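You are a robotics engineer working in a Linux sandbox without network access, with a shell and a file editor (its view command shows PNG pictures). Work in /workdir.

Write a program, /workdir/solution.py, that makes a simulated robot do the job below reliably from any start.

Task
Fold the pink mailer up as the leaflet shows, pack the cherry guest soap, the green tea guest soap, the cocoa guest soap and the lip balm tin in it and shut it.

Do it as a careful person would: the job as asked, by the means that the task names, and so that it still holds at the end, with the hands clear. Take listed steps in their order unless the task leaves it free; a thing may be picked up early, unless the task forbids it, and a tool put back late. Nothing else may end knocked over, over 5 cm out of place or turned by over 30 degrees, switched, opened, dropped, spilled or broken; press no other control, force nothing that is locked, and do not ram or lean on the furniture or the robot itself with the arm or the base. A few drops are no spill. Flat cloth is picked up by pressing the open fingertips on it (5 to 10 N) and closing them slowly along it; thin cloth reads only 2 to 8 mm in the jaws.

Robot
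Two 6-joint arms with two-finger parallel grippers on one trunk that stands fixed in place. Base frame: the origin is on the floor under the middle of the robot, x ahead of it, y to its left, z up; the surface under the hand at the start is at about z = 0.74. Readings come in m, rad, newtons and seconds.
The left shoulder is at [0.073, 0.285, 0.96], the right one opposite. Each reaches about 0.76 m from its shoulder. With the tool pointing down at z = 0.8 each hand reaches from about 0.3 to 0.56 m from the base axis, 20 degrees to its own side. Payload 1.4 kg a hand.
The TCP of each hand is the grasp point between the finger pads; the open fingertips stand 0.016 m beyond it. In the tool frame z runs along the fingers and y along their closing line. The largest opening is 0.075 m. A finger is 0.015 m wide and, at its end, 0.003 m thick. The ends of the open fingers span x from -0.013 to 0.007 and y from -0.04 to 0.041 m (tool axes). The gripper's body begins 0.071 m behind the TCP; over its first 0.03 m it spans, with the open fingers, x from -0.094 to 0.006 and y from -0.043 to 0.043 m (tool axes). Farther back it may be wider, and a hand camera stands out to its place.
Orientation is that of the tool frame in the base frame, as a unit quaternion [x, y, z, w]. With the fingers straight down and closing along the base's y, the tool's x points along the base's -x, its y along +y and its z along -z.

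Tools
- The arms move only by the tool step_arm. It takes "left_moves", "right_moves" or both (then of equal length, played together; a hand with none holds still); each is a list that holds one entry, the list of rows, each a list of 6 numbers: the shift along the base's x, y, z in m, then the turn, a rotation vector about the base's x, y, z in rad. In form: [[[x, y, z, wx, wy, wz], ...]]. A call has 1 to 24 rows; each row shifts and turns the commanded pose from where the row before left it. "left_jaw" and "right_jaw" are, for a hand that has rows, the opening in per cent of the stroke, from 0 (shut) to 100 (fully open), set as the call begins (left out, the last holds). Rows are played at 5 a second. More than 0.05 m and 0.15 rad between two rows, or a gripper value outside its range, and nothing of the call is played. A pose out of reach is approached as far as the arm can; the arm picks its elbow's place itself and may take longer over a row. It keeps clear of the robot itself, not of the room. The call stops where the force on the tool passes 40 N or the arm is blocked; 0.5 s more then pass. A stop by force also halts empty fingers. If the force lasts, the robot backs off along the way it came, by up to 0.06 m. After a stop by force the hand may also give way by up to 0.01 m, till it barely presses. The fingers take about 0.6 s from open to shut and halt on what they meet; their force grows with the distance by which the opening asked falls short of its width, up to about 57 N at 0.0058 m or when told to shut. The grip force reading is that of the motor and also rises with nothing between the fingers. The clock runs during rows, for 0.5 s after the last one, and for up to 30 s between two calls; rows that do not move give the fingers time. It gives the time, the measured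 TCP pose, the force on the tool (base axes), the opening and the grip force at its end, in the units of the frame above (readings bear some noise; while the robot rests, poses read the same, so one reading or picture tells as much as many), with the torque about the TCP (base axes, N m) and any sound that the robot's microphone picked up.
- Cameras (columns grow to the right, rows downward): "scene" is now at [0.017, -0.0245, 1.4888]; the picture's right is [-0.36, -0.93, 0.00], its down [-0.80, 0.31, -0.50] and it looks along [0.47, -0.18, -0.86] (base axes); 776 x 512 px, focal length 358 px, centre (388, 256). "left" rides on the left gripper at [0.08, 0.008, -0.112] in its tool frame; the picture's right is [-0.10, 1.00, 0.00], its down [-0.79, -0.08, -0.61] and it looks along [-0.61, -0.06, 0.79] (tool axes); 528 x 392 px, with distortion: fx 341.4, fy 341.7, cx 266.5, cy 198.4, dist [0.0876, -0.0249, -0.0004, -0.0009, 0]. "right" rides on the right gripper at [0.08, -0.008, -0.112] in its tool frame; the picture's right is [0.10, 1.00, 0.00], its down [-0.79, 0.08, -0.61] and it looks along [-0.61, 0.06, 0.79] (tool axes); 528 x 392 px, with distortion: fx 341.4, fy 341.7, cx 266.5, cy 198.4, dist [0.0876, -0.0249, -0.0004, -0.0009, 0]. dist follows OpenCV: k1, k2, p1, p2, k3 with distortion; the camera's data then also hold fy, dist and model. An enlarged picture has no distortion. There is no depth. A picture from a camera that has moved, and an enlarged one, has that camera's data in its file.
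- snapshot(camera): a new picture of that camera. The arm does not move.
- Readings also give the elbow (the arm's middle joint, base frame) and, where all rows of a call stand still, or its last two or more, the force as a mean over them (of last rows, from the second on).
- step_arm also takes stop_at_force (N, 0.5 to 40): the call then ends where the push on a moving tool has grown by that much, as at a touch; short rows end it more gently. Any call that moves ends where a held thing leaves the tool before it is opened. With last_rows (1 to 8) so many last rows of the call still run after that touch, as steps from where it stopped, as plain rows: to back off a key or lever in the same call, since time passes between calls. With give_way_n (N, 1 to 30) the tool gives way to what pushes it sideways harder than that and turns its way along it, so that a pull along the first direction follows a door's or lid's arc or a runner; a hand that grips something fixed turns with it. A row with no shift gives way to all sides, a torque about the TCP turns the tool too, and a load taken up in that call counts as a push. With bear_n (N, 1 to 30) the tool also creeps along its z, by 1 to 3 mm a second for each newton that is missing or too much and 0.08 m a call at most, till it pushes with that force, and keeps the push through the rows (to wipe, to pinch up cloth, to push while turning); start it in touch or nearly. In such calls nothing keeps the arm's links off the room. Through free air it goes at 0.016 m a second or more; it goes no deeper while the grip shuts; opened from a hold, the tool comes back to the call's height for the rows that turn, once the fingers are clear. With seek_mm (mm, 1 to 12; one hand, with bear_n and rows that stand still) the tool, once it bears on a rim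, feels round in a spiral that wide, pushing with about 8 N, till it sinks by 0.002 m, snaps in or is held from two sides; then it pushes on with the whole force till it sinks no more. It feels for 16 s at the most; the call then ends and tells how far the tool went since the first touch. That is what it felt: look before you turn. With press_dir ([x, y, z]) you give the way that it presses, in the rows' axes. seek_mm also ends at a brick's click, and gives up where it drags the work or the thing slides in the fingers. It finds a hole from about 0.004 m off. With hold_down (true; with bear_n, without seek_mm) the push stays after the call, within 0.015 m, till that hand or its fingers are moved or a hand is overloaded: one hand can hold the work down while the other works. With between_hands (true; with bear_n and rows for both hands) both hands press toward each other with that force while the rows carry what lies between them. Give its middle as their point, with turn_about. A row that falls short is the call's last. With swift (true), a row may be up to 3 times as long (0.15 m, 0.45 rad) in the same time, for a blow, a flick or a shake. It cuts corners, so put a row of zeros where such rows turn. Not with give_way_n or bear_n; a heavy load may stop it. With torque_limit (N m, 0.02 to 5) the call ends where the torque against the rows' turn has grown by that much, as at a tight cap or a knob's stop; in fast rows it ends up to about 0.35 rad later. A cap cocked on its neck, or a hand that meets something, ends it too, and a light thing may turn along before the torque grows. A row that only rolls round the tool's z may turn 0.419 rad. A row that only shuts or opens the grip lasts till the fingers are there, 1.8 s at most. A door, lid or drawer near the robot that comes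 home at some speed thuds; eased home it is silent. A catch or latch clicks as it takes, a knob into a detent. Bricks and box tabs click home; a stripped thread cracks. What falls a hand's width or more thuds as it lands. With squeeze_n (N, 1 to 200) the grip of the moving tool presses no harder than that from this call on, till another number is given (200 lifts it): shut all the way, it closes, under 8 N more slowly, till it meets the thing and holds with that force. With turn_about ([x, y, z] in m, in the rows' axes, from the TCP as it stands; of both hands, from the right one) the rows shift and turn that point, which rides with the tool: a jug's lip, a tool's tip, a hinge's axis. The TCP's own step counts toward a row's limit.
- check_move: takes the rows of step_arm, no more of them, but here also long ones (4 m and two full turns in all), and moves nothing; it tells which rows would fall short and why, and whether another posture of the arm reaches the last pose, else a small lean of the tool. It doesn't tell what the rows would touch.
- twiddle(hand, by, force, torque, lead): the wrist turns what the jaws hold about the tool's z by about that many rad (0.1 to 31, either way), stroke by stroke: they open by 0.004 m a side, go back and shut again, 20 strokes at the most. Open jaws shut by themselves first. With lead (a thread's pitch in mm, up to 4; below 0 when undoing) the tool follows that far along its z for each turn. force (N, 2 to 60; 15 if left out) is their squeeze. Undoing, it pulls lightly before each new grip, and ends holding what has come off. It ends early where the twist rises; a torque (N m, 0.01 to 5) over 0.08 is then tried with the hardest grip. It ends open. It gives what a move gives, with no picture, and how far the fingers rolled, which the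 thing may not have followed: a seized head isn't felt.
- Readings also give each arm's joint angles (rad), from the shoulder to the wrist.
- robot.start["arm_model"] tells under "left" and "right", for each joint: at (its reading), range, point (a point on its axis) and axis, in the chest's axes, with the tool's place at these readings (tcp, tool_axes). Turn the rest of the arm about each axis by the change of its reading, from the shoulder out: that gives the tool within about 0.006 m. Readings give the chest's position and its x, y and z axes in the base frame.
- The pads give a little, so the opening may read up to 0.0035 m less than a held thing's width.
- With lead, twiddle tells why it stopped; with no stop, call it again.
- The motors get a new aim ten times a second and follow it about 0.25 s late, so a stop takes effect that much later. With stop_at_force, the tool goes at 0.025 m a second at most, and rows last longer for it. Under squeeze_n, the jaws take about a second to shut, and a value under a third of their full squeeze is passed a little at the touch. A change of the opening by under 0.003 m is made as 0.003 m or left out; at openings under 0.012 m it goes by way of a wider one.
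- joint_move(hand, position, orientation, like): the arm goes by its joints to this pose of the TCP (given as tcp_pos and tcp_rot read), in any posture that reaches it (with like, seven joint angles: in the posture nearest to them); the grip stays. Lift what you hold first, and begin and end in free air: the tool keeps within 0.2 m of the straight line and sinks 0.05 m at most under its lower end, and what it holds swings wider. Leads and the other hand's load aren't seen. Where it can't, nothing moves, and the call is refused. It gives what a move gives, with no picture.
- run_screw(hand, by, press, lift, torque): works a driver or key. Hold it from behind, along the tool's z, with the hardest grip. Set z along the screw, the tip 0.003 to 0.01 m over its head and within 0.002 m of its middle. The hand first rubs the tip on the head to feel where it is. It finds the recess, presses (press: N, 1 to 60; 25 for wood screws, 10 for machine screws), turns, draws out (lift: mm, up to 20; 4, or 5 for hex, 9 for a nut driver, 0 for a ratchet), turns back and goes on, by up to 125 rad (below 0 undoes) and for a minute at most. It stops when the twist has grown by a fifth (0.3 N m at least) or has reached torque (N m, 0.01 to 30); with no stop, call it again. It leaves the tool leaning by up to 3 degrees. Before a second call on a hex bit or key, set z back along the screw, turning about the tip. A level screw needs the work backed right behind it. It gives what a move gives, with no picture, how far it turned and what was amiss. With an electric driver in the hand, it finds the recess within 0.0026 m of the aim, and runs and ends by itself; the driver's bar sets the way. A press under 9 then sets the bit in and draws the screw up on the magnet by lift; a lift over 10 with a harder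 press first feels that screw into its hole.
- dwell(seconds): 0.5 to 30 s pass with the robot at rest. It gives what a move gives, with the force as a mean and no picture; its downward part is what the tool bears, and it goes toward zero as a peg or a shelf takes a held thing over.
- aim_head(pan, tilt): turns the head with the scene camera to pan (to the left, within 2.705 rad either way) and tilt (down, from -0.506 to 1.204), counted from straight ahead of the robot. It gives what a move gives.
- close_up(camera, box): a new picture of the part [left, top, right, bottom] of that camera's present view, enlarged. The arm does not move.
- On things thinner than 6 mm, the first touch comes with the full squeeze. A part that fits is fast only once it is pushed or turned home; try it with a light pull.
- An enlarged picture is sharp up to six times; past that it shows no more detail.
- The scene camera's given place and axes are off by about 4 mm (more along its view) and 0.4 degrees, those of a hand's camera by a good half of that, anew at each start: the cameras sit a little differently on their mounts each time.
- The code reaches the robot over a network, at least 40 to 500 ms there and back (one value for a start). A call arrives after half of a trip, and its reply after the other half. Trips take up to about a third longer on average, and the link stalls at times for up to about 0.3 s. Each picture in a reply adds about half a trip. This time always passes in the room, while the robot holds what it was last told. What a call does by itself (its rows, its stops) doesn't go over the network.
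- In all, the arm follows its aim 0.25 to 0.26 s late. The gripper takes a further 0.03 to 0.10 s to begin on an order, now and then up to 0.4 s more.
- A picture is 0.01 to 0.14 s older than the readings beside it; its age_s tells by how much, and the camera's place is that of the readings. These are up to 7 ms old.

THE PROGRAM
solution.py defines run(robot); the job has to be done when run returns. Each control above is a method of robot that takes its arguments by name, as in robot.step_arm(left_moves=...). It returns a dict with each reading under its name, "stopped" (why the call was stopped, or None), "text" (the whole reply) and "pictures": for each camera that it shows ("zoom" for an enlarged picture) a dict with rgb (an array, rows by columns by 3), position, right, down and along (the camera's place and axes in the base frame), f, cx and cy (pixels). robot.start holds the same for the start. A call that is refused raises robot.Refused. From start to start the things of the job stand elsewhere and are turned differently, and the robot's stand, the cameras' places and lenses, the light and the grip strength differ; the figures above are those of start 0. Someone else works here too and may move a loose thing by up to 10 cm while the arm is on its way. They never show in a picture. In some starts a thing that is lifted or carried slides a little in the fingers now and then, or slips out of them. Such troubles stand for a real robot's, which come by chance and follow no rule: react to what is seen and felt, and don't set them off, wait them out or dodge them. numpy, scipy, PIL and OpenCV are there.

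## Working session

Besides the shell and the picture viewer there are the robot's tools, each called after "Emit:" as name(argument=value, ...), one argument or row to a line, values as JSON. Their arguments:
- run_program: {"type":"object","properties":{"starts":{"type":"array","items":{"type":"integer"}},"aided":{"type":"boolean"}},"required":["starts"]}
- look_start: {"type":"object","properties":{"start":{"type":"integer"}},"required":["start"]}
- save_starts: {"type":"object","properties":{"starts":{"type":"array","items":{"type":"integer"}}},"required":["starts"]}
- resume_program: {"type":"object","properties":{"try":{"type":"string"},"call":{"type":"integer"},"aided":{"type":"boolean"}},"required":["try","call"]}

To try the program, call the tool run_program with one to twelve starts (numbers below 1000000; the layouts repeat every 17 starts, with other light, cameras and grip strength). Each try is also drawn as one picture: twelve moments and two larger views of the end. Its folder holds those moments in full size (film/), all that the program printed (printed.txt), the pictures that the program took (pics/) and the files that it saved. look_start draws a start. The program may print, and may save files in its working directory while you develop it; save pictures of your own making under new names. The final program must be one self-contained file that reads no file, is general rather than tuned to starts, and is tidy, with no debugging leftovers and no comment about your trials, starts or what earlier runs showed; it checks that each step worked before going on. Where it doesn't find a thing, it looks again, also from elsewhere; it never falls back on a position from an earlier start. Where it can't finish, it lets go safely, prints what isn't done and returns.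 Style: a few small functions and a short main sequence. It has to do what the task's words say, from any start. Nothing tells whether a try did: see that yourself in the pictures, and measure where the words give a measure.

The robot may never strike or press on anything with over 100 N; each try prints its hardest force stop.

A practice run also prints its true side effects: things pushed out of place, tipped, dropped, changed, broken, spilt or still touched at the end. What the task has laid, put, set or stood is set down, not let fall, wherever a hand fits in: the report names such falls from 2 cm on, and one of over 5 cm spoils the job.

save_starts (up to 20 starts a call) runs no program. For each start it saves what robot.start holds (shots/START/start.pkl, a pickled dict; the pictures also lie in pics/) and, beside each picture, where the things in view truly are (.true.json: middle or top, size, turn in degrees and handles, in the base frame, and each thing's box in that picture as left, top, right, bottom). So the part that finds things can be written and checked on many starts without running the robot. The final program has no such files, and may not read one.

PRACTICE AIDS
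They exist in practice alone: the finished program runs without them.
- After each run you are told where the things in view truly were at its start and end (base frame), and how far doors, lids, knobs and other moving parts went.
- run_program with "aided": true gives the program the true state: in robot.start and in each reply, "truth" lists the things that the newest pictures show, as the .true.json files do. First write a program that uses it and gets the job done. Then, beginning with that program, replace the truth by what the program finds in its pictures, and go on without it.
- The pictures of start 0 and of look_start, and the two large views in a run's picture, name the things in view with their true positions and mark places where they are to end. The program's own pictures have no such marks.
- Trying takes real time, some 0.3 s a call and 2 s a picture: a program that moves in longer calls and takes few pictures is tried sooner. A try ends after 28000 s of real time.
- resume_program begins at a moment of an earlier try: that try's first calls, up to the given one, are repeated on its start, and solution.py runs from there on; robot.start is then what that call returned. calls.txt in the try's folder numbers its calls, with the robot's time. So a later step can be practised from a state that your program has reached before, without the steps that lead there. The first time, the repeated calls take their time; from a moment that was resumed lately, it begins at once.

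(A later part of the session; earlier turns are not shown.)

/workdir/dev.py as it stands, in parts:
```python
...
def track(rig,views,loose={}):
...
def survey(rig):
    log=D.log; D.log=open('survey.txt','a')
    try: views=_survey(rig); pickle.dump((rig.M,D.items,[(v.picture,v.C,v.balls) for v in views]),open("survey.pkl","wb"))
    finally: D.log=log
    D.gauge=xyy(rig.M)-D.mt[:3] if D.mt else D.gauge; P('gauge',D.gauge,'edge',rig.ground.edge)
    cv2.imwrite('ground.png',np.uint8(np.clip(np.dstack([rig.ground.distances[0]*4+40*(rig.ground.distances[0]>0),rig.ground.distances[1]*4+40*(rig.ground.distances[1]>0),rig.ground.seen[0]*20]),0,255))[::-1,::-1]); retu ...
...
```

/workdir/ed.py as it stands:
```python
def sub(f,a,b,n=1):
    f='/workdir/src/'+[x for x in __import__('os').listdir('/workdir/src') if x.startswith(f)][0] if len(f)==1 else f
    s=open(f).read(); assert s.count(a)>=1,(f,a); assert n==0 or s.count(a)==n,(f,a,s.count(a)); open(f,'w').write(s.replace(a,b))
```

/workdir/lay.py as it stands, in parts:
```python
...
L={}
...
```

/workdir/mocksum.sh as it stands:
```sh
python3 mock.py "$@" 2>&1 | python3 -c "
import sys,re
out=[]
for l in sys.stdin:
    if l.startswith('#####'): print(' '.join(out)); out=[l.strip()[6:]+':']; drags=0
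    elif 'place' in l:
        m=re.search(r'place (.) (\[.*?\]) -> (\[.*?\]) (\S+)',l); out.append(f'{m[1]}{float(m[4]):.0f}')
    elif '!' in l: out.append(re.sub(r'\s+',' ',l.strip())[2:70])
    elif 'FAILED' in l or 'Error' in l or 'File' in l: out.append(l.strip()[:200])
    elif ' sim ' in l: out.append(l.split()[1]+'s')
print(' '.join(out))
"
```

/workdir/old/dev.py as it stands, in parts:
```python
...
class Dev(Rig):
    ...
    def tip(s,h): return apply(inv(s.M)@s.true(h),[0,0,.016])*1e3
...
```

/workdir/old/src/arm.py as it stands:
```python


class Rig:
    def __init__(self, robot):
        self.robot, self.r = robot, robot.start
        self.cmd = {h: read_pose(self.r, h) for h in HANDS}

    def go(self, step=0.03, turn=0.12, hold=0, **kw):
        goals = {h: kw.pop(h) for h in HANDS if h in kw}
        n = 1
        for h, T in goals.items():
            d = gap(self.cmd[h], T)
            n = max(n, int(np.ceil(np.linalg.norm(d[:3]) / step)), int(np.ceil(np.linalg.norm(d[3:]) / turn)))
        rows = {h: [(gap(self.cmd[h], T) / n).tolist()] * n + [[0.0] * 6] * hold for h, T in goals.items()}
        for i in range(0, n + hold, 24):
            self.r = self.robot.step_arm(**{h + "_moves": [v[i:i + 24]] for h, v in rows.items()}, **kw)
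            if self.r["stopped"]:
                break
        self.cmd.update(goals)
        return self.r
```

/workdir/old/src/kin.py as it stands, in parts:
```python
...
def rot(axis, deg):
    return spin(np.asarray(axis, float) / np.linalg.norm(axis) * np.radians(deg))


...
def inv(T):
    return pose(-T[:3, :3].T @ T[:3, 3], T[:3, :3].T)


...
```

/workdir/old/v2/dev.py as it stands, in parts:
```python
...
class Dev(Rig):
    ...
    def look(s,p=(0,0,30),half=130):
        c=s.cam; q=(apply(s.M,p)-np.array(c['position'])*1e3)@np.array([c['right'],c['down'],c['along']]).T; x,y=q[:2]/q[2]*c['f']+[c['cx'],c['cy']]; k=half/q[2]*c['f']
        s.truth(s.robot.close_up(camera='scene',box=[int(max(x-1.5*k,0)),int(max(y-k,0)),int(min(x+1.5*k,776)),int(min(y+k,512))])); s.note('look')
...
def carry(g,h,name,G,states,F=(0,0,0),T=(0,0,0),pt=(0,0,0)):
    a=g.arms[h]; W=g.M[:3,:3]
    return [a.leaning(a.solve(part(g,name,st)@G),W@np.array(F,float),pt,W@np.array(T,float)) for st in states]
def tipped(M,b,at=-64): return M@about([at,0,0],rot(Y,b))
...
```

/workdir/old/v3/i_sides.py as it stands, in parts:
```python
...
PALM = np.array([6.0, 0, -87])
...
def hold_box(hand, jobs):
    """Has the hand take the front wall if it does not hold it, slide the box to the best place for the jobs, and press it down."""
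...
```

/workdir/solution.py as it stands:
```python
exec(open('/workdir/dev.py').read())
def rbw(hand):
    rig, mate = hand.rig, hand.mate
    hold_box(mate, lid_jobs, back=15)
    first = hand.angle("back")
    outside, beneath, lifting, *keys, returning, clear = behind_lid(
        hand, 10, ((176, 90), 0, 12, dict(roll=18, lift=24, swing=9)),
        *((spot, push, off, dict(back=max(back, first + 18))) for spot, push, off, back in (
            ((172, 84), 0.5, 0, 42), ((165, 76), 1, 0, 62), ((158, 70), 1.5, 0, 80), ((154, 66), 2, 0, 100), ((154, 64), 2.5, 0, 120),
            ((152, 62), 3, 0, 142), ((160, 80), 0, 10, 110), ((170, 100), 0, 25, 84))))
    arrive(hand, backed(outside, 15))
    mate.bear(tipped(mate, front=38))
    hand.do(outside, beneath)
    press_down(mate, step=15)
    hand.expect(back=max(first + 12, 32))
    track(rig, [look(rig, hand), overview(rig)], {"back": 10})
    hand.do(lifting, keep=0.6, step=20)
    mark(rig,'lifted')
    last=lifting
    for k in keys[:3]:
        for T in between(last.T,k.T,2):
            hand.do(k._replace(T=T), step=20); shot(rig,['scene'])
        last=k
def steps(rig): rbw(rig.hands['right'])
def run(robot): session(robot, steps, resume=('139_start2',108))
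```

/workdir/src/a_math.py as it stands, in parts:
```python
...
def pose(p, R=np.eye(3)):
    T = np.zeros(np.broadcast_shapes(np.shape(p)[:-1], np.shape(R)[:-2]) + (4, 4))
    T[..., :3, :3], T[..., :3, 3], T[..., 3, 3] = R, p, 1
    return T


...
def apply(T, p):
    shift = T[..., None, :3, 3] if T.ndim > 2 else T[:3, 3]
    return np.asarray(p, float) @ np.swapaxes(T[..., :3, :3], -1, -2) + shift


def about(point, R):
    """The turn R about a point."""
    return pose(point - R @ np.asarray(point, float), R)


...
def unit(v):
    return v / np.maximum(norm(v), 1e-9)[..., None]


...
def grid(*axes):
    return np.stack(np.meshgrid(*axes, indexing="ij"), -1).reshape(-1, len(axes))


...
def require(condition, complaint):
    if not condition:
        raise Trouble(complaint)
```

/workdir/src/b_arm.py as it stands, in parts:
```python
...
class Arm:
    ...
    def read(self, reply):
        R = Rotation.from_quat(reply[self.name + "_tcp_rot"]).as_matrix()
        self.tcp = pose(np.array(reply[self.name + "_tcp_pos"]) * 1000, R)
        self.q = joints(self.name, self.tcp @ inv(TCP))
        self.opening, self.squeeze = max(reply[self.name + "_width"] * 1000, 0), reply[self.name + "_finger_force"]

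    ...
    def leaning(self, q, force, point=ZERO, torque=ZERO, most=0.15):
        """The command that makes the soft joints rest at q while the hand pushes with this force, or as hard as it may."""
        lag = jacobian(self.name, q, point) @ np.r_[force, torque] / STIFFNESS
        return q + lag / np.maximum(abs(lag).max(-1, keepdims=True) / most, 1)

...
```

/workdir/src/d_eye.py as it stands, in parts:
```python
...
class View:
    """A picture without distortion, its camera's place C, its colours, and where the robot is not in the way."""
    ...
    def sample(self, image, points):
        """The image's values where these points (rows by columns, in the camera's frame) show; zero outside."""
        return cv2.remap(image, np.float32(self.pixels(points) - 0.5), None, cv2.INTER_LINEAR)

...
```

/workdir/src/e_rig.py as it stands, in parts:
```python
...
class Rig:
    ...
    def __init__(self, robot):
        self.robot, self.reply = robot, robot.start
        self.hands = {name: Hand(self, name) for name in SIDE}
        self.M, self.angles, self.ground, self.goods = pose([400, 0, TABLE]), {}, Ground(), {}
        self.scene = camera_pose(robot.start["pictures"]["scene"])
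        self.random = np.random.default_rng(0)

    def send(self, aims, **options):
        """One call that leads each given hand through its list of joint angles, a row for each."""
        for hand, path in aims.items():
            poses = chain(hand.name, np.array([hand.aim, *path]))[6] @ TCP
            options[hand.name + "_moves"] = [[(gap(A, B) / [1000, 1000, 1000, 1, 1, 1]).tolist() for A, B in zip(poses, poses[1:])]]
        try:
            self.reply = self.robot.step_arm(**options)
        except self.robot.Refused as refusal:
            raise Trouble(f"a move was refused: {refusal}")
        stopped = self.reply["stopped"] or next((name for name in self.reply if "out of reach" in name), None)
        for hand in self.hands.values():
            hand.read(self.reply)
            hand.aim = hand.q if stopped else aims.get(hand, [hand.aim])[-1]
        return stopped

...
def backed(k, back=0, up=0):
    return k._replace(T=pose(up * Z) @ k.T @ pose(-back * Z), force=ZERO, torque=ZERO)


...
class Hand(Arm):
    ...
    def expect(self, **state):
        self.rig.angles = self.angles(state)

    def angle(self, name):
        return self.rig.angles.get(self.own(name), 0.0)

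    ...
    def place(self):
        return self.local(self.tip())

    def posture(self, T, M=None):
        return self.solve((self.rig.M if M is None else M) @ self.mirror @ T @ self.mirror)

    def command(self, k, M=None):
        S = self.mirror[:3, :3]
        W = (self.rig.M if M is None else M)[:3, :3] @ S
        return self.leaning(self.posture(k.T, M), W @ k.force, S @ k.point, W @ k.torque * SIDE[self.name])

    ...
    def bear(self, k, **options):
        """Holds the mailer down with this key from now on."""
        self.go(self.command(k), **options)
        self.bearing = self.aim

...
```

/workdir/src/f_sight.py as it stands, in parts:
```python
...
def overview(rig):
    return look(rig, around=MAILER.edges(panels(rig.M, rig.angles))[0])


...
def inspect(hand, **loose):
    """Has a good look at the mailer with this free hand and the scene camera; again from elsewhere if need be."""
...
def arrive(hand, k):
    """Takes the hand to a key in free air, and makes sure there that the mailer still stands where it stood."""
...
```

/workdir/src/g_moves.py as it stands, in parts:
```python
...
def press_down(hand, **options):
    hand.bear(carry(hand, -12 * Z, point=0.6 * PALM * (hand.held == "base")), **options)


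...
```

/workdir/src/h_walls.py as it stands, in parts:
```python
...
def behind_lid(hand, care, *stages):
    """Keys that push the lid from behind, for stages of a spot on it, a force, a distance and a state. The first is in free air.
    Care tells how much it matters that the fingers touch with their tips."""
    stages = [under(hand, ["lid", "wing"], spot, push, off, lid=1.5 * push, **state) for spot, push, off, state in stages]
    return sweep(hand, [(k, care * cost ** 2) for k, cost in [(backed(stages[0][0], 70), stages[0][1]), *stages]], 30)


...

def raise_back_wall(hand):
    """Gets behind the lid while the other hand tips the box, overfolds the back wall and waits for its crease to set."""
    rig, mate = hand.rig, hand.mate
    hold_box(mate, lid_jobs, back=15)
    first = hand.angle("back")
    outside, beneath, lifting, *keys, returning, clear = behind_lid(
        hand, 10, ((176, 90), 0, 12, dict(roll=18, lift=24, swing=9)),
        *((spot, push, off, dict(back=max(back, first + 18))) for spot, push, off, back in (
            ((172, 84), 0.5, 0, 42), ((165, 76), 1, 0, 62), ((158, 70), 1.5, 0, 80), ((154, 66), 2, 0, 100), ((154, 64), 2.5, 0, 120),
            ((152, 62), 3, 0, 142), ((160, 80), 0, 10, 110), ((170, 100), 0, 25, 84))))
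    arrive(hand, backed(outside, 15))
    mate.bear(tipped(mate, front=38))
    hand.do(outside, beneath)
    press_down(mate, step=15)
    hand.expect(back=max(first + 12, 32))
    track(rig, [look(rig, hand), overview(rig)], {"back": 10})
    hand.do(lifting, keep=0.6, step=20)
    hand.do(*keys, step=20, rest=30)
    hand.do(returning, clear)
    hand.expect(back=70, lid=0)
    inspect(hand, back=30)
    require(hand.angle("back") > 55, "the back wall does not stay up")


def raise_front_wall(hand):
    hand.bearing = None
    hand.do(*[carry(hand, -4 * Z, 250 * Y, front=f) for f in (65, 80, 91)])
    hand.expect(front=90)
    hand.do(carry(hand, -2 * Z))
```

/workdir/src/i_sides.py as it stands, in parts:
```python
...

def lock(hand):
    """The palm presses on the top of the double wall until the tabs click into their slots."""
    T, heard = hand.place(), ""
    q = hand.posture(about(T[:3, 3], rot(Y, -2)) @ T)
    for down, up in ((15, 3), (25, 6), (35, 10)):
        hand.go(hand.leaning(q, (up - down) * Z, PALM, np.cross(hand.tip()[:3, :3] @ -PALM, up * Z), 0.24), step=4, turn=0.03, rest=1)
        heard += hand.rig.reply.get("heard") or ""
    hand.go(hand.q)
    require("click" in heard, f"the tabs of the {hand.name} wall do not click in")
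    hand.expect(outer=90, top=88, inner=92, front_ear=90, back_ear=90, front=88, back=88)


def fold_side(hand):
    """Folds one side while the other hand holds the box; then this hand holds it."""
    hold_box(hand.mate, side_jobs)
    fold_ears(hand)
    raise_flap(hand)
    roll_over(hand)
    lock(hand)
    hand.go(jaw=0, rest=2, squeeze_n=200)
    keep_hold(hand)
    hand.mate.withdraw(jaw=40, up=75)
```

View /workdir/pics/m.png

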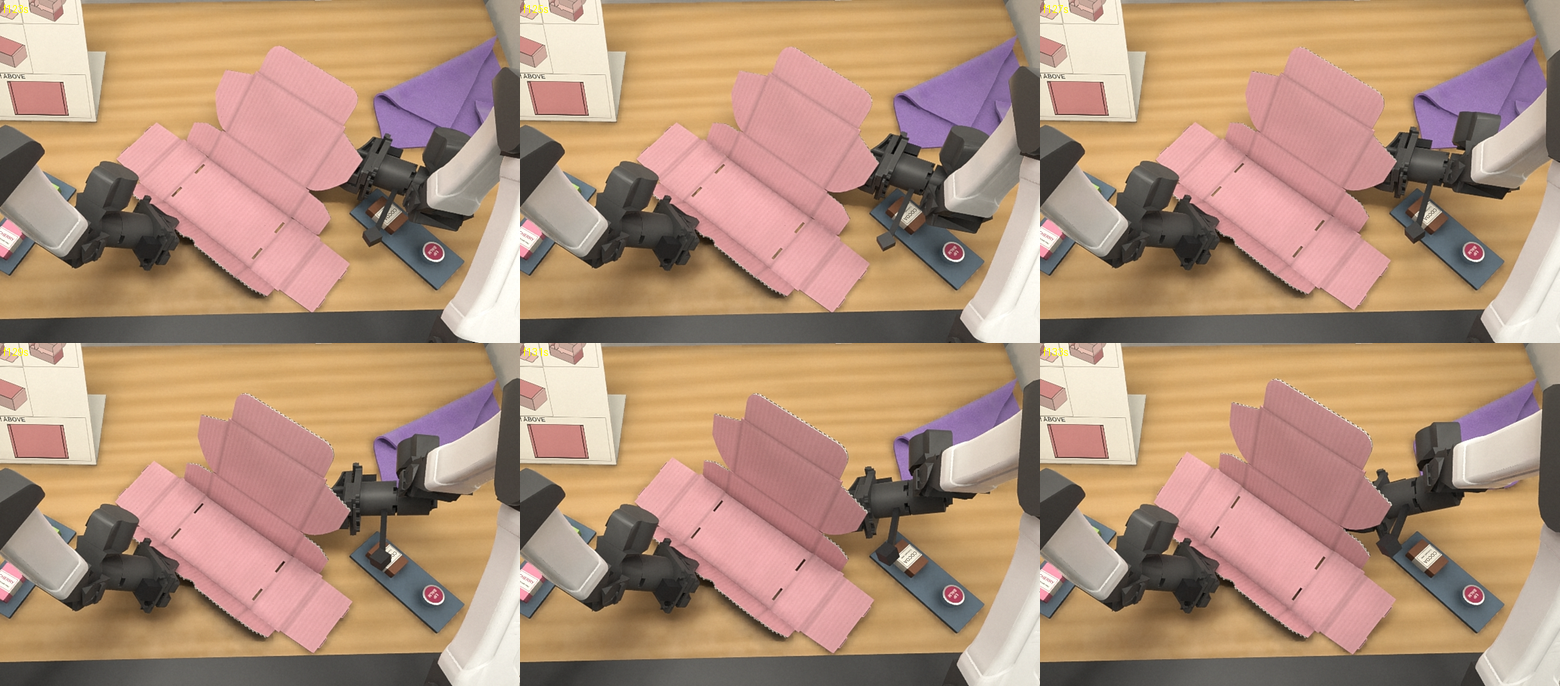

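```bash
cd /workdir
awk '/=== .* raise_front_wall/{f=1} f' runs/139_start5/log.txt | grep -v -E 'sweep|travel|LAG' | cut -c1-150
```

```text
=== 160 raise_front_wall left t=190 real=368
161 fold_box/raise_front_wall l[-61 41 34]P[-2 1 -1]w2.2/53 B=76 F=89 M[403 -77 -44 0]
162 fold_box/raise_front_wall l[-60 41 34]P[-1 0 -2]w2.2/54 
=== 162 hold_box left t=192 real=378
   place r [391 -77 -45] -> [376 -137 -3] 2.9 [16 67 11 99] [29 114 64 99] rim 25
164 hold_box/shift l[-45 -60 35]P[-1 -1 -0]w2.2/53 B=71 L=-1 M[386 -127 -3 0]
165 hold_box/press_down l[-62 47 32]P[-1 -0 -10]w2.2/53 
168 track  470/0.85 moved [5 7 -0] err [ 0.5 -1.9  0.6] B71(71) 
=== 168 fold_ear right t=199 real=404
171 track  276/0.81 moved [-1 -1 -0] err [-0.6 -3.   0.6]  
172 fold_ear/push_round r[-42 65 23]P[-1 -2 -2] rfe=156
173 fold_ear/push_round r[-42 65 22]P[-1 -2 -2] 
174 fold_ear/push_round r[-38 143 84]P[0 1 1] rfe=89
=== 174 fold_ear right t=215 real=455
178 track  353/0.80 moved [1 1 0] err [ 0.1 -1.5  0.8]  
179 fold_ear/push_round r[54 65 32]P[1 -2 -1] B=64 rbe=153
180 fold_ear/push_round r[54 65 32]P[1 -2 -1] 
181 fold_ear/push_round r[30 148 82]P[-0 1 1] rbe=87
=== 181 prop_walls right t=229 real=503
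186 track  299/0.74 moved [-0 1 -0] err [ 0.1 -0.8  0.8]  
187 fold_box/prop_walls r[40 100 33]P[0 0 1]w50.6/0 
188 fold_box/prop_walls r[38 100 22]P[1 -0 -0]w50.6/0 
189 fold_box/prop_walls r[34 102 15]P[1 0 -8]w50.6/0 
190 fold_box/prop_walls r[34 106 15]P[0 -0 -7]w5.8/4 rbe=84
191 prop_walls/withdraw l[-65 37 34]P[-0 0 -0]w2.2/53 
192 prop_walls/withdraw l[-64 37 34]P[-0 0 -1]w30.1/0 
193 prop_walls/withdraw l[-63 55 79]P[0 0 0]w30.1/0 rbe=86 F=78 M[388 -128 -3 0] STOP stopped in row 3 (right hand): the held thing left the tool; the
194 prop_walls/withdraw l[-65 57 79]P[-0 0 1]w30.1/0 F=82 rfe=91 M[386 -128 -3 0]
197 track  313/0.80 moved [-16 -3 -1] err [ 1.2 -0.3 -0.3] B64(64) 
201 track  302/0.82 moved [-0 0 0] err [0.8 0.2 0.7]  
202 prop_walls/stand_lid l[84 94 143]P[-0 -1 1] B=85
204 track  280/0.78 moved [-1 -1 -0] err [-0.1 -0.8  0.7] B83(85) 
205 prop_walls/stand_lid l[71 95 148]P[0 -1 -0] B=90
207 track  287/0.80 moved [0 0 0] err [ 0.1 -0.6  0.7] B89(90) 
208 fold_box/prop_walls r[49 101 6]P[-6 1 -0]w2.2/53 L=1 rbe=90 rfe=93
209 fold_box/prop_walls l[106 104 154]P[1 0 1] 
213 track  350/0.85 moved [-1 -1 -0] err [-0.6 -1.7  0.7] B90(90) 
214 keep_hold/press_down r[48 100 4]P[-0 0 -8]w2.2/53 
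=== 214 hold_box right t=264 real=604
   place l [363 -133 -4] -> [363 -133 -4] 4.6 [33 55 26 99] [15 59 7 99] rim 25
215 hold_box/press_down r[48 100 4]P[-1 0 -8]w2.2/53 
218 track  351/0.85 moved [-0 -0 -0] err [-0.8 -1.9  0.6]  
=== 218 fold_ear left t=266 real=614
221 track  352/0.82 moved [1 1 0] err [ 0.2 -0.7  0.8]  
222 fold_ear/push_round l[-34 72 22]P[-0 -4 -0] lfe=141
223 fold_ear/push_round l[-40 66 23]P[-0 -3 -0] lfe=154
224 fold_ear/push_round l[-42 149 77]P[-1 2 2] lfe=87
=== 224 fold_ear left t=284 real=662
228 track  326/0.82 moved [-1 0 -0] err [-0.5 -0.4  0.6]  
229 fold_ear/push_round l[48 64 29]P[2 -2 -4] lbe=158
230 fold_ear/push_round l[48 64 29]P[2 -2 -4] 
231 fold_ear/push_round l[30 152 78]P[-1 2 3] lbe=91
=== 231 raise_flap left t=300 real=708
234 track  316/0.77 moved [1 1 0] err [0.  0.6 0.9]  
235 fold_side/raise_flap r[50 104 7]P[1 -2 -5]w2.2/53 ro=11 M[369 -132 -4 11]
236 fold_side/raise_flap l[-10 199 37]P[-0 -3 -2] lo=2
237 raise_flap/press_down r[47 102 4]P[1 0 -10]w2.2/53 lo=20 lt=8 li=7 ro=1 M[369 -130 -3 0]
238 fold_side/raise_flap l[-9 171 37]P[1 -5 -2] lo=29 lt=11 li=10 rbe=91
239 fold_side/raise_flap l[-9 148 46]P[1 -5 -1] lo=45 lt=4 li=4 rfe=94
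240 fold_side/raise_flap l[-8 133 45]P[2 -5 0] lo=56 lt=1 li=1
241 fold_side/raise_flap l[-2 110 45]P[2 -5 -2] lo=83 lfe=89
242 fold_side/raise_flap l[12 110 95]P[-2 1 4] lo=87 lt=4 li=4
243 fold_side/raise_flap l[15 145 102]P[0 -0 -1] lo=88
245 track  277/0.79 moved [-0 -2 0] err [ 0.6 -1.3  0.1] lo86(88) 
=== 245 roll_over left t=314 real=755
246 fold_side/roll_over l[16 129 103]P[-0 -2 1] lo=90 lt=14 li=11
247 fold_side/roll_over l[16 112 91]P[1 -1 -2] lt=46 li=13
248 fold_side/roll_over l[14 103 76]P[-0 -0 -3] lt=72
249 fold_side/roll_over l[14 97 56]P[-1 1 -2] lo=88 lt=98
250 fold_side/roll_over l[30 90 46]P[2 1 -4] li=20
251 fold_side/roll_over l[44 87 40]P[1 1 -2]w66.2/1 li=25
252 fold_side/roll_over l[43 93 32]P[1 1 -2]w56.3/0 li=41
253 fold_side/roll_over l[44 95 28]P[0 1 -2]w44.2/0 li=50
254 fold_side/roll_over l[42 95 21]P[0 1 -2]w33.3/1 li=60
255 fold_side/roll_over l[44 101 23]P[0 -0 -2]w9.0/11 lo=90 lt=70 li=110
=== 255 lock left t=326 real=792
256 fold_side/lock l[42 101 21]P[0 1 -4]w9.0/11 lt=80 li=100 [click, click]
257 fold_side/lock l[41 101 20]P[1 2 -7]w9.3/11 
258 fold_side/lock l[40 105 18]P[1 3 -9]w9.3/11 lt=84 li=97
259 fold_side/lock l[45 101 23]P[-0 0 0]w9.3/11 
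260 fold_box/fold_side l[45 101 23]P[-0 0 1]w8.6/53 
261 keep_hold/press_down l[43 102 21]P[0 0 -9]w8.6/53 
262 fold_side/withdraw r[51 101 8]P[0 -0 -0]w2.2/53 
263 fold_side/withdraw r[51 100 8]P[0 -0 -1]w40.0/0 rbe=87 rfe=89
264 fold_side/withdraw r[42 103 71]P[-3 1 4]w40.0/0 
=== 264 hold_box left t=341 real=846
   place r [363 -133 -4] -> [363 -133 -4] 0.6 [17 37 26 99] [54 78 22 99] rim 55
265 hold_box/press_down l[43 102 21]P[0 0 -9]w8.6/53 
269 track  361/0.82 moved [1 -1 -0] err [ 0.4 -1.4 -0.2]  
=== 269 raise_flap right t=347 real=862
272 track  320/0.72 moved [1 0 0] err [ 1.3 -1.2 -0.1]  
273 fold_side/raise_flap l[42 107 22]P[5 -3 -10]w8.6/53  M[370 -128 -3 12]
274 fold_side/raise_flap r[-24 198 24]P[2 -2 -0] 
275 raise_flap/press_down l[41 104 21]P[-1 1 -7]w8.6/53 ro=14 ri=7 rt=8 M[370 -131 -3 2]
276 fold_side/raise_flap r[-22 172 23]P[2 -4 -0] ro=22 ri=12 rt=13
277 fold_side/raise_flap r[-20 147 33]P[3 -3 1] ro=36 ri=8 rt=11
278 fold_side/raise_flap r[-11 134 44]P[5 -7 -1] ro=56 ri=-2 rt=-1 M[370 -130 -3 0]
279 fold_side/raise_flap r[-4 106 46]P[5 -7 -3] ro=89 ri=0 rbe=90
280 fold_side/raise_flap r[10 108 96]P[1 -1 -1] ro=87 ri=4 rt=4
281 fold_side/raise_flap r[7 147 94]P[0 0 1] ri=6 rt=6
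283 track  204/0.78 moved [0 3 -0] err [ 0.8 -0.6 -0.2] ro89(88) 
=== 283 roll_over right t=360 real=907
284 fold_side/roll_over r[9 131 95]P[5 -3 -4] ro=90 ri=11 rt=15
285 fold_side/roll_over r[9 113 81]P[1 -1 -1] rt=61
286 fold_side/roll_over r[9 106 68]P[-5 0 5] rt=83
287 fold_side/roll_over r[6 94 53]P[-1 1 0] ro=88 ri=13 rt=98
288 fold_side/roll_over r[23 92 39]P[2 1 -2] ri=26
289 fold_side/roll_over r[40 90 37]P[2 2 -0]w65.9/0 ri=28
290 fold_side/roll_over r[43 93 31]P[-1 2 2]w56.0/1 ri=39
291 fold_side/roll_over r[44 93 28]P[-1 2 1]w44.2/1 ri=48
292 fold_side/roll_over r[44 93 25]P[0 2 -0]w33.3/0 ri=54
293 fold_side/roll_over r[46 102 26]P[2 -0 -3]w9.3/11 ro=90 ri=109 rt=71 M[371 -128 -3 0]
=== 293 lock right t=373 real=944
294 fold_side/lock r[44 101 24]P[-1 1 -4]w9.3/12 ri=106 rt=74
295 fold_side/lock r[43 101 21]P[-1 1 -8]w9.3/12 ri=100 rt=80 [click, click]
296 fold_side/lock r[43 102 20]P[-1 1 -11]w9.3/12 
297 fold_side/lock r[46 100 24]P[1 -0 -1]w9.3/12 
298 fold_box/fold_side r[46 100 24]P[1 -0 -1]w8.6/53 
299 keep_hold/press_down r[44 100 21]P[-0 0 -8]w8.6/53 
300 fold_side/withdraw l[42 103 23]P[-0 -0 -0]w8.6/53 
301 fold_side/withdraw l[43 102 24]P[-0 -0 -0]w39.7/0 li=95
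302 fold_side/withdraw l[41 104 90]P[-2 0 2]w39.7/0 
303 fold_box/withdraw r[46 99 25]P[1 -0 -2]w8.6/53 
304 fold_box/withdraw r[45 98 24]P[1 -0 -1]w39.7/0  M[369 -136 -2 0]
305 fold_box/withdraw r[35 101 88]P[2 -0 -0]w39.7/0 
=== 305 END t=391 real=996
```

```bash
cd /workdir && python3 - <<'E'
from ed import sub
s=open('src/h_walls.py').read()
a=s.index('def raise_back_wall')
s=s[:a]+'''def raise_front_wall(hand):
    hand.bearing = None
    hand.do(*[carry(hand, -4 * Z, 250 * Y, front=f) for f in (60, 76, 91)])
    hand.expect(front=90)
    hand.do(carry(hand, -2 * Z))


def raise_back_wall(hand):
    """Gets behind the lid while the other hand tips the box, overfolds the back wall and waits for its crease to set.
    The front wall stands at first, so that its crease keeps the floor down, and then leans out of the lid's way."""
    rig, mate = hand.rig, hand.mate
    hold_box(mate, lid_jobs, back=15)
    first = hand.angle("back")
    outside, beneath, *keys, returning, clear = behind_lid(
        hand, 10, ((176, 90), 0, 18, dict(roll=18, lift=24, swing=9, back=min(first, 20))),
        *((spot, push, off, dict(back=max(back, first + 18), front=front)) for spot, push, off, back, front in (
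            ((176, 88), 0.5, 0, 42, 90), ((176, 84), 1, 0, 62, 90), ((170, 78), 1.5, 0, 80, 90), ((162, 70), 2, 0, 100, 90),
            ((156, 66), 2.5, 0, 120, 70), ((152, 62), 3, 0, 142, 50), ((160, 80), 0, 10, 110, 50), ((170, 100), 0, 25, 84, 50))))
    arrive(hand, backed(outside, 15))
    mate.bear(tipped(mate, front=38))
    hand.do(outside, beneath)
    mate.do(carry(mate, -3 * Z), step=15)
    raise_front_wall(mate)
    press_down(mate)
    hand.expect(back=max(first, 34))
    track(rig, [look(rig, hand), overview(rig)], {"back": 10})
    for k in keys:
        mate.bearing = mate.command(carry(mate, -11 * Z, front=k.state["front"]))
        hand.do(k, keep=0.6 * (k is keys[0]), step=20, rest=30 * (k is keys[-1]))
    hand.do(returning, clear)
    hand.expect(back=70, lid=0, front=50)
    inspect(hand, back=30)
    require(hand.angle("back") > 55, "the back wall does not stay up")
'''
open('src/h_walls.py','w').write(s)
s=open('src/i_sides.py').read()
a=s.index('def lock'); b=s.index('def fold_side')
s=s[:a]+'''def lock(hand):
    """The palm presses on the top of the double wall until the tabs click into their slots, and then all the way home."""
    rig, T = hand.rig, hand.place()
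    q, rig.heard = hand.posture(about(T[:3, 3], rot(Y, -2)) @ T), ""

    def press(down, up, **options):
        lever = np.cross(hand.tip()[:3, :3] @ -PALM, up * Z)
        hand.go(hand.leaning(q, (up - down) * Z, PALM, lever, 0.24), step=4, turn=0.03, rest=2, **options)

    for load in ((15, 3), (25, 6), (35, 10), (42, 15), (10, 0)):
        if "click" not in rig.heard:
            press(*load)
    require("click" in rig.heard, f"the tabs of the {hand.name} wall do not click in")
    press(24, 0, jaw=15)
    hand.go(q)
    hand.expect(outer=90, top=88, inner=92, front_ear=90, back_ear=90, front=88, back=88)


'''+s[b:]
open('src/i_sides.py','w').write(s)
sub('e','''        stopped = self.reply["stopped"] or''','''        self.heard += self.reply.get("heard") or ""
        stopped = self.reply["stopped"] or''')
sub('e','self.random = np.random.default_rng(0)','self.random, self.heard = np.random.default_rng(0), ""')
E
bash mocksum.sh 0 1 2 5 10 12 | sed 's/tight [a-z]* fold_box.prop_walls \[[0-9 ]* 10\]//'; sed -n '/def pack/,$p' old/v2/dev.py | head -120; cat runs/118_start14/solution.py 2>/dev/null | head -60
```

```text
0: l2 r20 l1 r22 r2 r5 l2 r1 301s
1: l2 r0 l1 l3  r2 l0 277s
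2: l2 r4 l2 r7 l1 r19 r1 r5  l2 r0 306s
5: l2 r8 l2 r12 l2 r24 l0 r42 r1 r3  tight left prop_walls/stand_lid [24 244 -7 99 99] l2 r0 332s
10: l0 r9 tight left fold_box/break_back_crease [29 193 141 99 6] tight right fold_box/break_back_crease [16 277 29 99 6] tight right break_back_crease/withdraw [13 276 29 99 -2] tight right park/travel [17 273 137 99 7] r1 r3 l2 r0 279s
12: l2 r3 l2 r5 l1 r8 r1 r3  l2 r0 310s
def pack(g,h,name,T,slot):
    a=g.arms[h]; tin='tin' in name; w=38 if tin else 42
    Gs=np.array([pose(rot(Y,-p)@[0,0,-6*0]+[0,0,-3],rot(Z,y0)@rot(Y,-p)@tool(f)) for p in range(0,46,5) for f in (0,180) for y0 in (range(0,360,20) if tin else (0,180))])
    ps=np.array([p for p in range(0,46,5) for f in (0,180) for y0 in (range(0,360,20) if tin else (0,180))])
    sk=list(g.clutter); m1=np.minimum(g.room(h,a.solve(T@Gs),70,skip=sk),g.room(h,a.solve(pose(90*Z)@T@Gs),70,skip=sk)); best=None
    for y in (range(0,360,20) if tin else (0,180)):
        S=g.M@pose([*slot,12],rot(Z,y)); m=np.minimum(m1,np.minimum(g.room(h,a.solve(S@Gs),w+6),g.room(h,a.solve(pose(80*Z)@S@Gs),w+6))); c=worry(m)+ps/60; i=c.argmin()
        if best is None or c[i]<best[0]: best=c[i],Gs[i],S,m[i],ps[i]
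    c,G,S,m,p=best; print('   pack',name,f'{c:.1f} pitch {p}',m,file=g.log)
    g.travel(h,a.solve(pose(50*Z)@T@G),jaw=70); g.go(h,a.solve(T@G),step=20); g.go(h,jaw=0,rest=4,squeeze_n=15,tag='grip')
    g.go(h,a.solve(pose(90*Z)@T@G)); g.travel(h,a.solve(pose(90*Z)@S@G)); g.go(h,a.solve(pose(10*Z)@S@G),step=20)
    g.go(h,a.leaning(a.solve(S@G),[0,0,-2]),step=6); g.go(h,jaw=w+7,rest=2); g.go(h,a.solve(pose(90*Z)@S@G),tag='out')
def wing(g,o):
    h=OTHER[o]; s=SIDE[o]; arm=g.arms[o]
    G=choose_grip(g,h,'F',[grip((-105,-s*v),s*a,f) for v in (30,45) for a in (-20,-10,0,10,20,30,40) for f in (1,-1)],[{}],other=False,cost=0)
    take(g,h,'F',G); G=held(g,h); g.go(h,*carry(g,h,'F',G,[{}],F=[0,0,-10]),tag='press'); n=o+' wing'
    ks=[key(g,n,(127.3+d,s*(91.4+r)),{n:e},back=bk) for e,d,r,bk in ((0,62,44,10),(0,62,44,0),(35,62,44,0),(70,62,44,0),(105,62,42,0),(138,62,40,0))]
    qs,c=sweep(g,o,ks,other=True)
    g.travel(o,arm.solve(arm.tip(qs[0])@pose([0,0,-35])),jaw=0); g.go(o,qs[0])
    g.go(o,*[arm.leaning(q,k['n']*2) for q,k in zip(qs[2:],ks[2:])],step=20,tag='wing'); g.look((0,0,130),200)
    g.go(o,*qs[-2:2:-1],arm.solve(arm.tip(qs[3])@pose([0,0,-45])),tag='off'); drop(g,h); g.snap(); sync(g)
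def hold_front(g,h,goal=None,N=10):
    s=SIDE[h]
    G=choose_grip(g,h,'F',[grip((-105,s*v),-s*a,f) for v in (35,50) for a in (20,30,40) for f in (1,-1)],[{}]+([{'floor':goal}] if goal is not None else []),other=False,cost=0)
    take(g,h,'F',G); sync(g); G=held(g,h)
    if goal is not None: g.go(h,*carry(g,h,'F',G,[{'floor':goal}],F=[0,0,-2]),tag='shift',step=15); g.snap(); sync(g); G=held(g,h)
    g.go(h,*carry(g,h,'F',G,[{}],F=[0,0,-N]),tag='press')
def wing(g,o):
    s=SIDE[o]; arm=g.arms[o]; n=o+' wing'
    ks=[key(g,n,(127.3+d,s*(91.4+r)),{n:e},back=bk) for e,d,r,bk in ((0,62,44,10),(0,62,44,0),(35,62,44,0),(70,62,44,0),(105,62,42,0),(138,62,40,0))]
    qs,c=sweep(g,o,ks,other=True)
    g.travel(o,arm.solve(arm.tip(qs[0])@pose([0,0,-35])),jaw=0); g.go(o,qs[0])
    for q,k in zip(qs[2:],ks[2:]): g.go(o,arm.leaning(q,k['n']*2.5),step=20,tag='wing')
    g.go(o,*qs[-2:2:-1],arm.solve(arm.tip(qs[3])@pose([0,0,-45])),tag='off'); g.snap(); sync(g)
def hold_tuck(g,h,sts=({'T':8},),N=9):
    s=SIDE[h]; a=g.arms[h]
    G=choose_grip(g,h,'T',[grip((283,s*v),180+s*an,f) for v in (0,25) for an in range(-10,51,10) for f in (1,-1)],sts,w=40,back=45,skip=('LID',),other=False)
    take(g,h,'T',G,sts[0],w=45,back=45); g.go(h,*carry(g,h,'T',G,sts[:1],F=[0,0,-N]),tag='strut'); return G
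def hold_strip(g,h,N=13):
    s=SIDE[h]
    R=pickR(g,h,[((az,p,l),ori(s,az,p,l),abs(l-28)/20) for az in (0,180) for p in (0,15,30) for l in (25,35)],[(-25,s*100.5,68)],0,other=False)
    g.travel(h,g.q(h,(-25,s*103,95),R),jaw=0); g.servo(h,(-25,s*100.5,73),R,n=3)
    g.go(h,g.arms[h].leaning(g.q(h,(-25,s*100.5,65),R),[0,0,-4]),step=4,turn=.02); g.press(h,[0,0,-N],step=8,turn=.06)
def vq(g,o,L,t,p,az,a=32,v=0,w=None,F=0):
    s=SIDE[o]; d=lambda f:np.array([-sn(f),0,cs(f)]); C=np.array([64,v,64.8])+123.7*d(L); P1=C-a*d(L)-1.5*d(L+90); c=d(90+p)
    b,w_=np.linalg.solve(np.c_[-d(L+t),c][::2],(C-1.5*d(L+t+90)-P1)[::2]); w=w or w_
    R=ori(s,az,p,0); q=g.q(o,P1+c*w/2,R); print('    V',L,t,f'b={b:.0f} w={w:.0f}',g.room(o,q,w,long({'LID':L,'T':t}),['lid','tuck']),file=g.log)
    return g.arms[o].leaning(q,g.M[:3,:3]@d(L+90)*F,R.T@(-c*w/2)),w
def wing(g,o,peak=147):
    s=SIDE[o]; arm=g.arms[o]; n=o+' wing'
    ks=[key(g,n,(127.3+d,s*(91.4+r)),{n:e},back=bk) for e,d,r,bk in ((0,62,44,10),(0,62,44,0),(35,62,44,0),(70,62,44,0),(110,62,42,0),(peak,62,40,0))]
    qs,c=sweep(g,o,ks,other=True)
    g.travel(o,arm.solve(arm.tip(qs[0])@pose([0,0,-35])),jaw=0)
    g.go(o,qs[0],*[arm.leaning(q,k['n']*2.5) for q,k in zip(qs[2:],ks[2:])],step=20,tag='wing',rest=20)
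    g.go(o,*qs[-2:2:-1],arm.solve(arm.tip(qs[3])@pose([0,0,-45])),tag='off'); sync(g)
def vq(g,o,L,t,p,az,b=38,v=0,gapw=0,F=(0,0,0)):
    s=SIDE[o]; d=lambda f:np.array([-sn(f),0,cs(f)]); C=np.array([64,v,64.8])+123.7*d(L); P2=C+b*d(L+t)+1.5*d(L+t-90); c=d(90+p)
    w=max(((P2-C)@d(L+90)+1.5)/(c@d(L+90)),(P2-C)@c+1.5)+gapw; q=g.q(o,P2-c*w/2,ori(s,az,p,0))
    return g.arms[o].leaning(q,g.M[:3,:3]@F),w,g.room(o,q,w,long({'LID':L,'T':t}),['lid','tuck'])
exec(open('/workdir/dev.py').read())
def run(robot):
    g=Dev(robot,14,('116_start14',318)); sync(g); o='right'; az=-90; arm=g.arms[o]
    way=[(0,52,22,40,10,0),(0,90,20,38,8,2),(5,120,20,38,0,2),(14,145,20,36,0,3),(22,163,22,34,0,4),(35,163,33,34,0,5),(48,160,42,34,0,4),(58,140,38,32,0,3),(66,125,30,26,0,3),(75,112,20,22,0,3)]
    for i,(L,t,p,b,gp,F) in enumerate(way):
        q,w,m=vq(g,o,L,t,p,az,b,0,gp,[-F*.3*(L>5),0,-F]); print('     ',round(w),m,file=g.log)
        if i==0: w=42; g.travel(o,arm.solve(arm.tip(q)@pose([0,0,-22])),jaw=w)
        g.go(o,q,jaw=w,tag=f'L{L} t{t}',step=12,rest=1)
        if i in (4,6,9): g.look((0,0,110),170)
    s=SIDE[o]; R=ori(s,az,8,0); pt=R.T@np.array([cs(8),0,sn(8)])*30
    g.go(o,g.q(o,np.array([-30,0,95])-R@pt,R),jaw=60,tag='open',step=12)
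    for z,F in ((80,3),(66,6),(66,14)): g.go(o,arm.leaning(g.q(o,np.array([-36,0,z])-R@pt,R),[0,0,-F],pt),tag=f'press{F}',step=10,rest=1)
    g.look((0,0,70),150); g.go(o,rest=15); leave(g,o,70); g.look((0,0,70),150)
```

```bash
cd /workdir && ls shots; cat lay.py; cat > t.py <<'E'
exec(open('/workdir/dev.py').read())
ims=[]
for run in ('137_start0','139_start1','139_start2','139_start5','139_start10'):
    M,items,vs=pickle.load(open(f'runs/{run}/survey.pkl','rb'))
    views=[View(*v) for v in vs]
    C=grid(np.arange(150,800,2.5),np.arange(-700,700,2.5),[766]).reshape(260,560,3)
    acc=np.zeros((260,560,3)); W=np.zeros((260,560))+1e-9
    for v in views:
        p=apply(inv(v.C),C); w=v.sample(v.clear,p)*(p[...,2]>100)*(v.f/np.maximum(p[...,2],100))**2*(abs(unit(C-v.C[:3,3])[...,2]))**2
        acc+=v.sample(np.float32(v.picture['rgb']),p)*w[...,None]; W+=w
    ims.append(np.uint8(acc/W[...,None])[::-1,::-1,::-1])
ims.append(ims[0]*0)
cv2.imwrite('pics/m.png',cv2.resize(np.vstack([np.hstack(ims[i:i+2]) for i in (0,2,4)]),None,fx=1.35,fy=1.35))
E
python3 t.py
```

```text
0
1
10
11
12
13
14
15
16
2
3
4
5
6
7
8
9
import json,glob,pickle,numpy as np
L={}
for n in range(17):
    T={}
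    for f in sorted(glob.glob(f'/workdir/shots/{n}/pics/*.true.json')):
        j=json.load(open(f)); j=j if isinstance(j,list) else j.get('things',j)
        for t in j: T[t['name']]=t
    L[n]=T
if __name__=='__main__':
    exec(open('/workdir/dev.py').read())
    ims=[]
    for n,T in L.items():
        k=.3; im=np.full((300,390,3),255,'u1'); px=lambda p:np.int32(np.c_[(600-p[:,1])*k,(1050-p[:,0])*k])
        cv2.rectangle(im,*map(tuple,px(np.array([[162,440],[50,-440]]))),(0,0,0),1)
        for s in (1,-1): cv2.circle(im,tuple(px(np.array([[60,300*s]]))[0]),int(520*k),(200,200,200),1)
        for name,t in T.items():
            if 'size' not in t or 'centre' not in t: continue
            M=pose([*np.array(t['centre'][:2])*1e3,740],rot(Z,t['yaw']+90))
            if name=='pink mailer':
                for p in PANELS.values(): cv2.polylines(im,[px(apply(M,np.c_[p[3],np.zeros(len(p[3]))]))],True,(200,100,255),1)
            else:
                a,b=np.array(t['size'][:2])*500
                cv2.polylines(im,[px(apply(M,[(b,a,0),(b,-a,0),(-b,-a,0),(-b,a,0)]))],True,(0,0,0) if 'board' in name else (0,150,0),1)
        cv2.putText(im,str(n),(5,20),0,.7,(0,0,255),2); ims.append(im)
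    ims+=[ims[0]*0]*3
    cv2.imwrite('pics/m.png',np.vstack([np.hstack(ims[i:i+5]) for i in range(0,20,5)]))
    print(set(k for T in L.values() for k in T if 'pink' not in k))
```

View /workdir/pics/m.png

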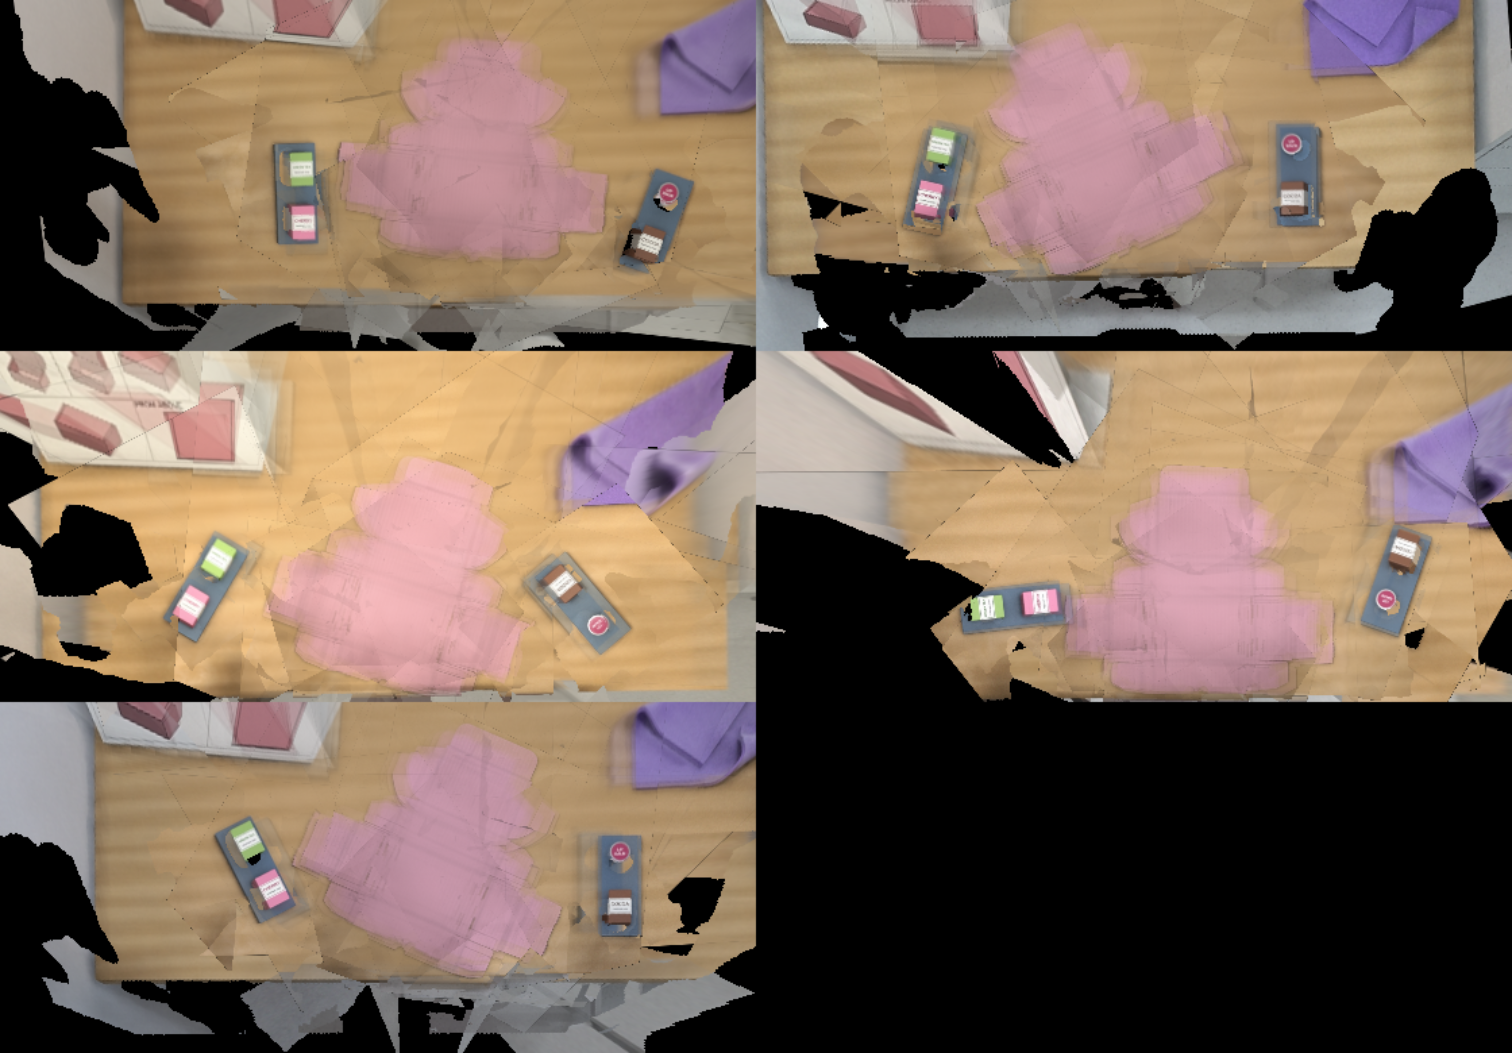

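```bash
cd /workdir && python3 - <<'E'
from ed import sub
sub('d','''        hidden = cv2.morphologyEx(dark, cv2.MORPH_OPEN, np.ones((size, size)))
''','''        dark, hidden = cv2.morphologyEx(dark, cv2.MORPH_OPEN, np.ones((size, size))), np.zeros_like(dark)
''')
sub('d','''        self.clear = np.float32(1 - cv2.dilate(hidden, np.ones((7, 7))))''','''        self.free, self.clear = (np.float32(1 - cv2.dilate(mask, np.ones((7, 7)))) for mask in (hidden, hidden | dark))''')
sub('d','''        seen = np.flatnonzero(self.sample(self.clear, points[None])[0] > 0.99)''','''        mask = self.clear if shape is MAILER else self.free
        seen = np.flatnonzero(self.sample(mask, points[None])[0] > 0.99)''')
sub('d','self.sample(self.clear, line) > 0.99, s[3:-3]','self.sample(mask, line) > 0.99, s[3:-3]')
E
cat > gdata.py <<'E'
exec(open('/workdir/dev.py').read())
from lay import L
def sets():
    """(label, views, true poses with the origin in the middle of the underside)"""
    for run in sorted(glob.glob('/workdir/runs/1[3-9][0-9]_start*/survey.pkl')):
        n=int(run.split('start')[1].split('/')[0])
        M,items,vs=pickle.load(open(run,'rb')); t=L[n%17]['pink mailer']
        G=M@inv(pose([*np.array(t['centre'][:2])*1e3,740],rot(Z,t['yaw']+90)))
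        yield run.split('/')[-2],[View(*v) for v in vs],{k:G@pose(np.array(v[:3])-9*Z,rot(Z,v[3])) for k,v in items.items() if 'board' not in k},M
E
cat > t.py <<'E'
exec(open('/workdir/gdata.py').read())
S={}
for lab,views,true,M in sets():
    if lab.startswith('137') and lab!='137_start0': continue
    print(lab,end=' ')
    for k,T in true.items():
        for part,pts in (('end',grid([-24,-20,20,24],[-12,0,12],[18])),('band',grid([-9,0,9],[-15,-8,8,15],[18]))) if 'soap' in k else (('disc',np.array([(11*np.cos(a),11*np.sin(a),18) for a in range(12)])),):
            for v in views:
                p=apply(inv(v.C)@T,pts)[None]
                if p[...,2].min()>100 and v.sample(v.free,p).min()>.99 and v.f/p[0,0,2]>.6 and v.sample(v.light,p).mean()>-1.3:
                    S.setdefault((k,part),[]).append([np.median(v.sample(i,p)) for i in (v.red,v.blue,v.light)])
print()
np.set_printoptions(precision=2)
for k,v in S.items(): print(k,len(v),*np.percentile(v,[5,25,50,75,95],axis=0).T)
r=pickle.load(open('runs/120_start0/rec.pkl','rb')); print(type(r),len(r),[type(x) for x in (r[0] if isinstance(r,list) else r)][:10])
E
python3 t.py
```

```text
137_start0 139_start1 139_start10 139_start2 139_start5 
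('cherry guest soap', 'end') 11 [0.41 0.44 0.45 0.46 0.47] [0.11 0.12 0.13 0.14 0.16] [-0.13 -0.03 -0.01  0.01  0.03]
('cherry guest soap', 'band') 15 [0.03 0.03 0.06 0.09 0.11] [-0.06 -0.05 -0.04 -0.03 -0.  ] [0.16 0.28 0.34 0.42 0.46]
('green tea guest soap', 'end') 18 [-0.15 -0.15 -0.14 -0.13 -0.12] [-0.54 -0.52 -0.51 -0.49 -0.44] [0.1  0.22 0.23 0.25 0.3 ]
('green tea guest soap', 'band') 19 [-0.01  0.    0.02  0.02  0.03] [-0.11 -0.08 -0.08 -0.06 -0.05] [0.27 0.35 0.39 0.43 0.47]
('cocoa guest soap', 'end') 15 [0.2  0.29 0.33 0.34 0.36] [-0.25 -0.24 -0.22 -0.2  -0.14] [-0.68 -0.47 -0.44 -0.42 -0.29]
('cocoa guest soap', 'band') 17 [0.01 0.03 0.03 0.05 0.06] [-0.08 -0.07 -0.07 -0.05 -0.01] [-0.05  0.25  0.28  0.35  0.43]
('lip balm tin', 'disc') 19 [0.42 0.47 0.56 0.77 0.85] [0.06 0.1  0.17 0.26 0.31] [-0.73 -0.62 -0.52 -0.35 -0.23]
<class 'tuple'> 5 [<class 'dict'>, <class 'list'>, <class 'list'>, <class 'numpy.ndarray'>, <class 'dict'>]
```

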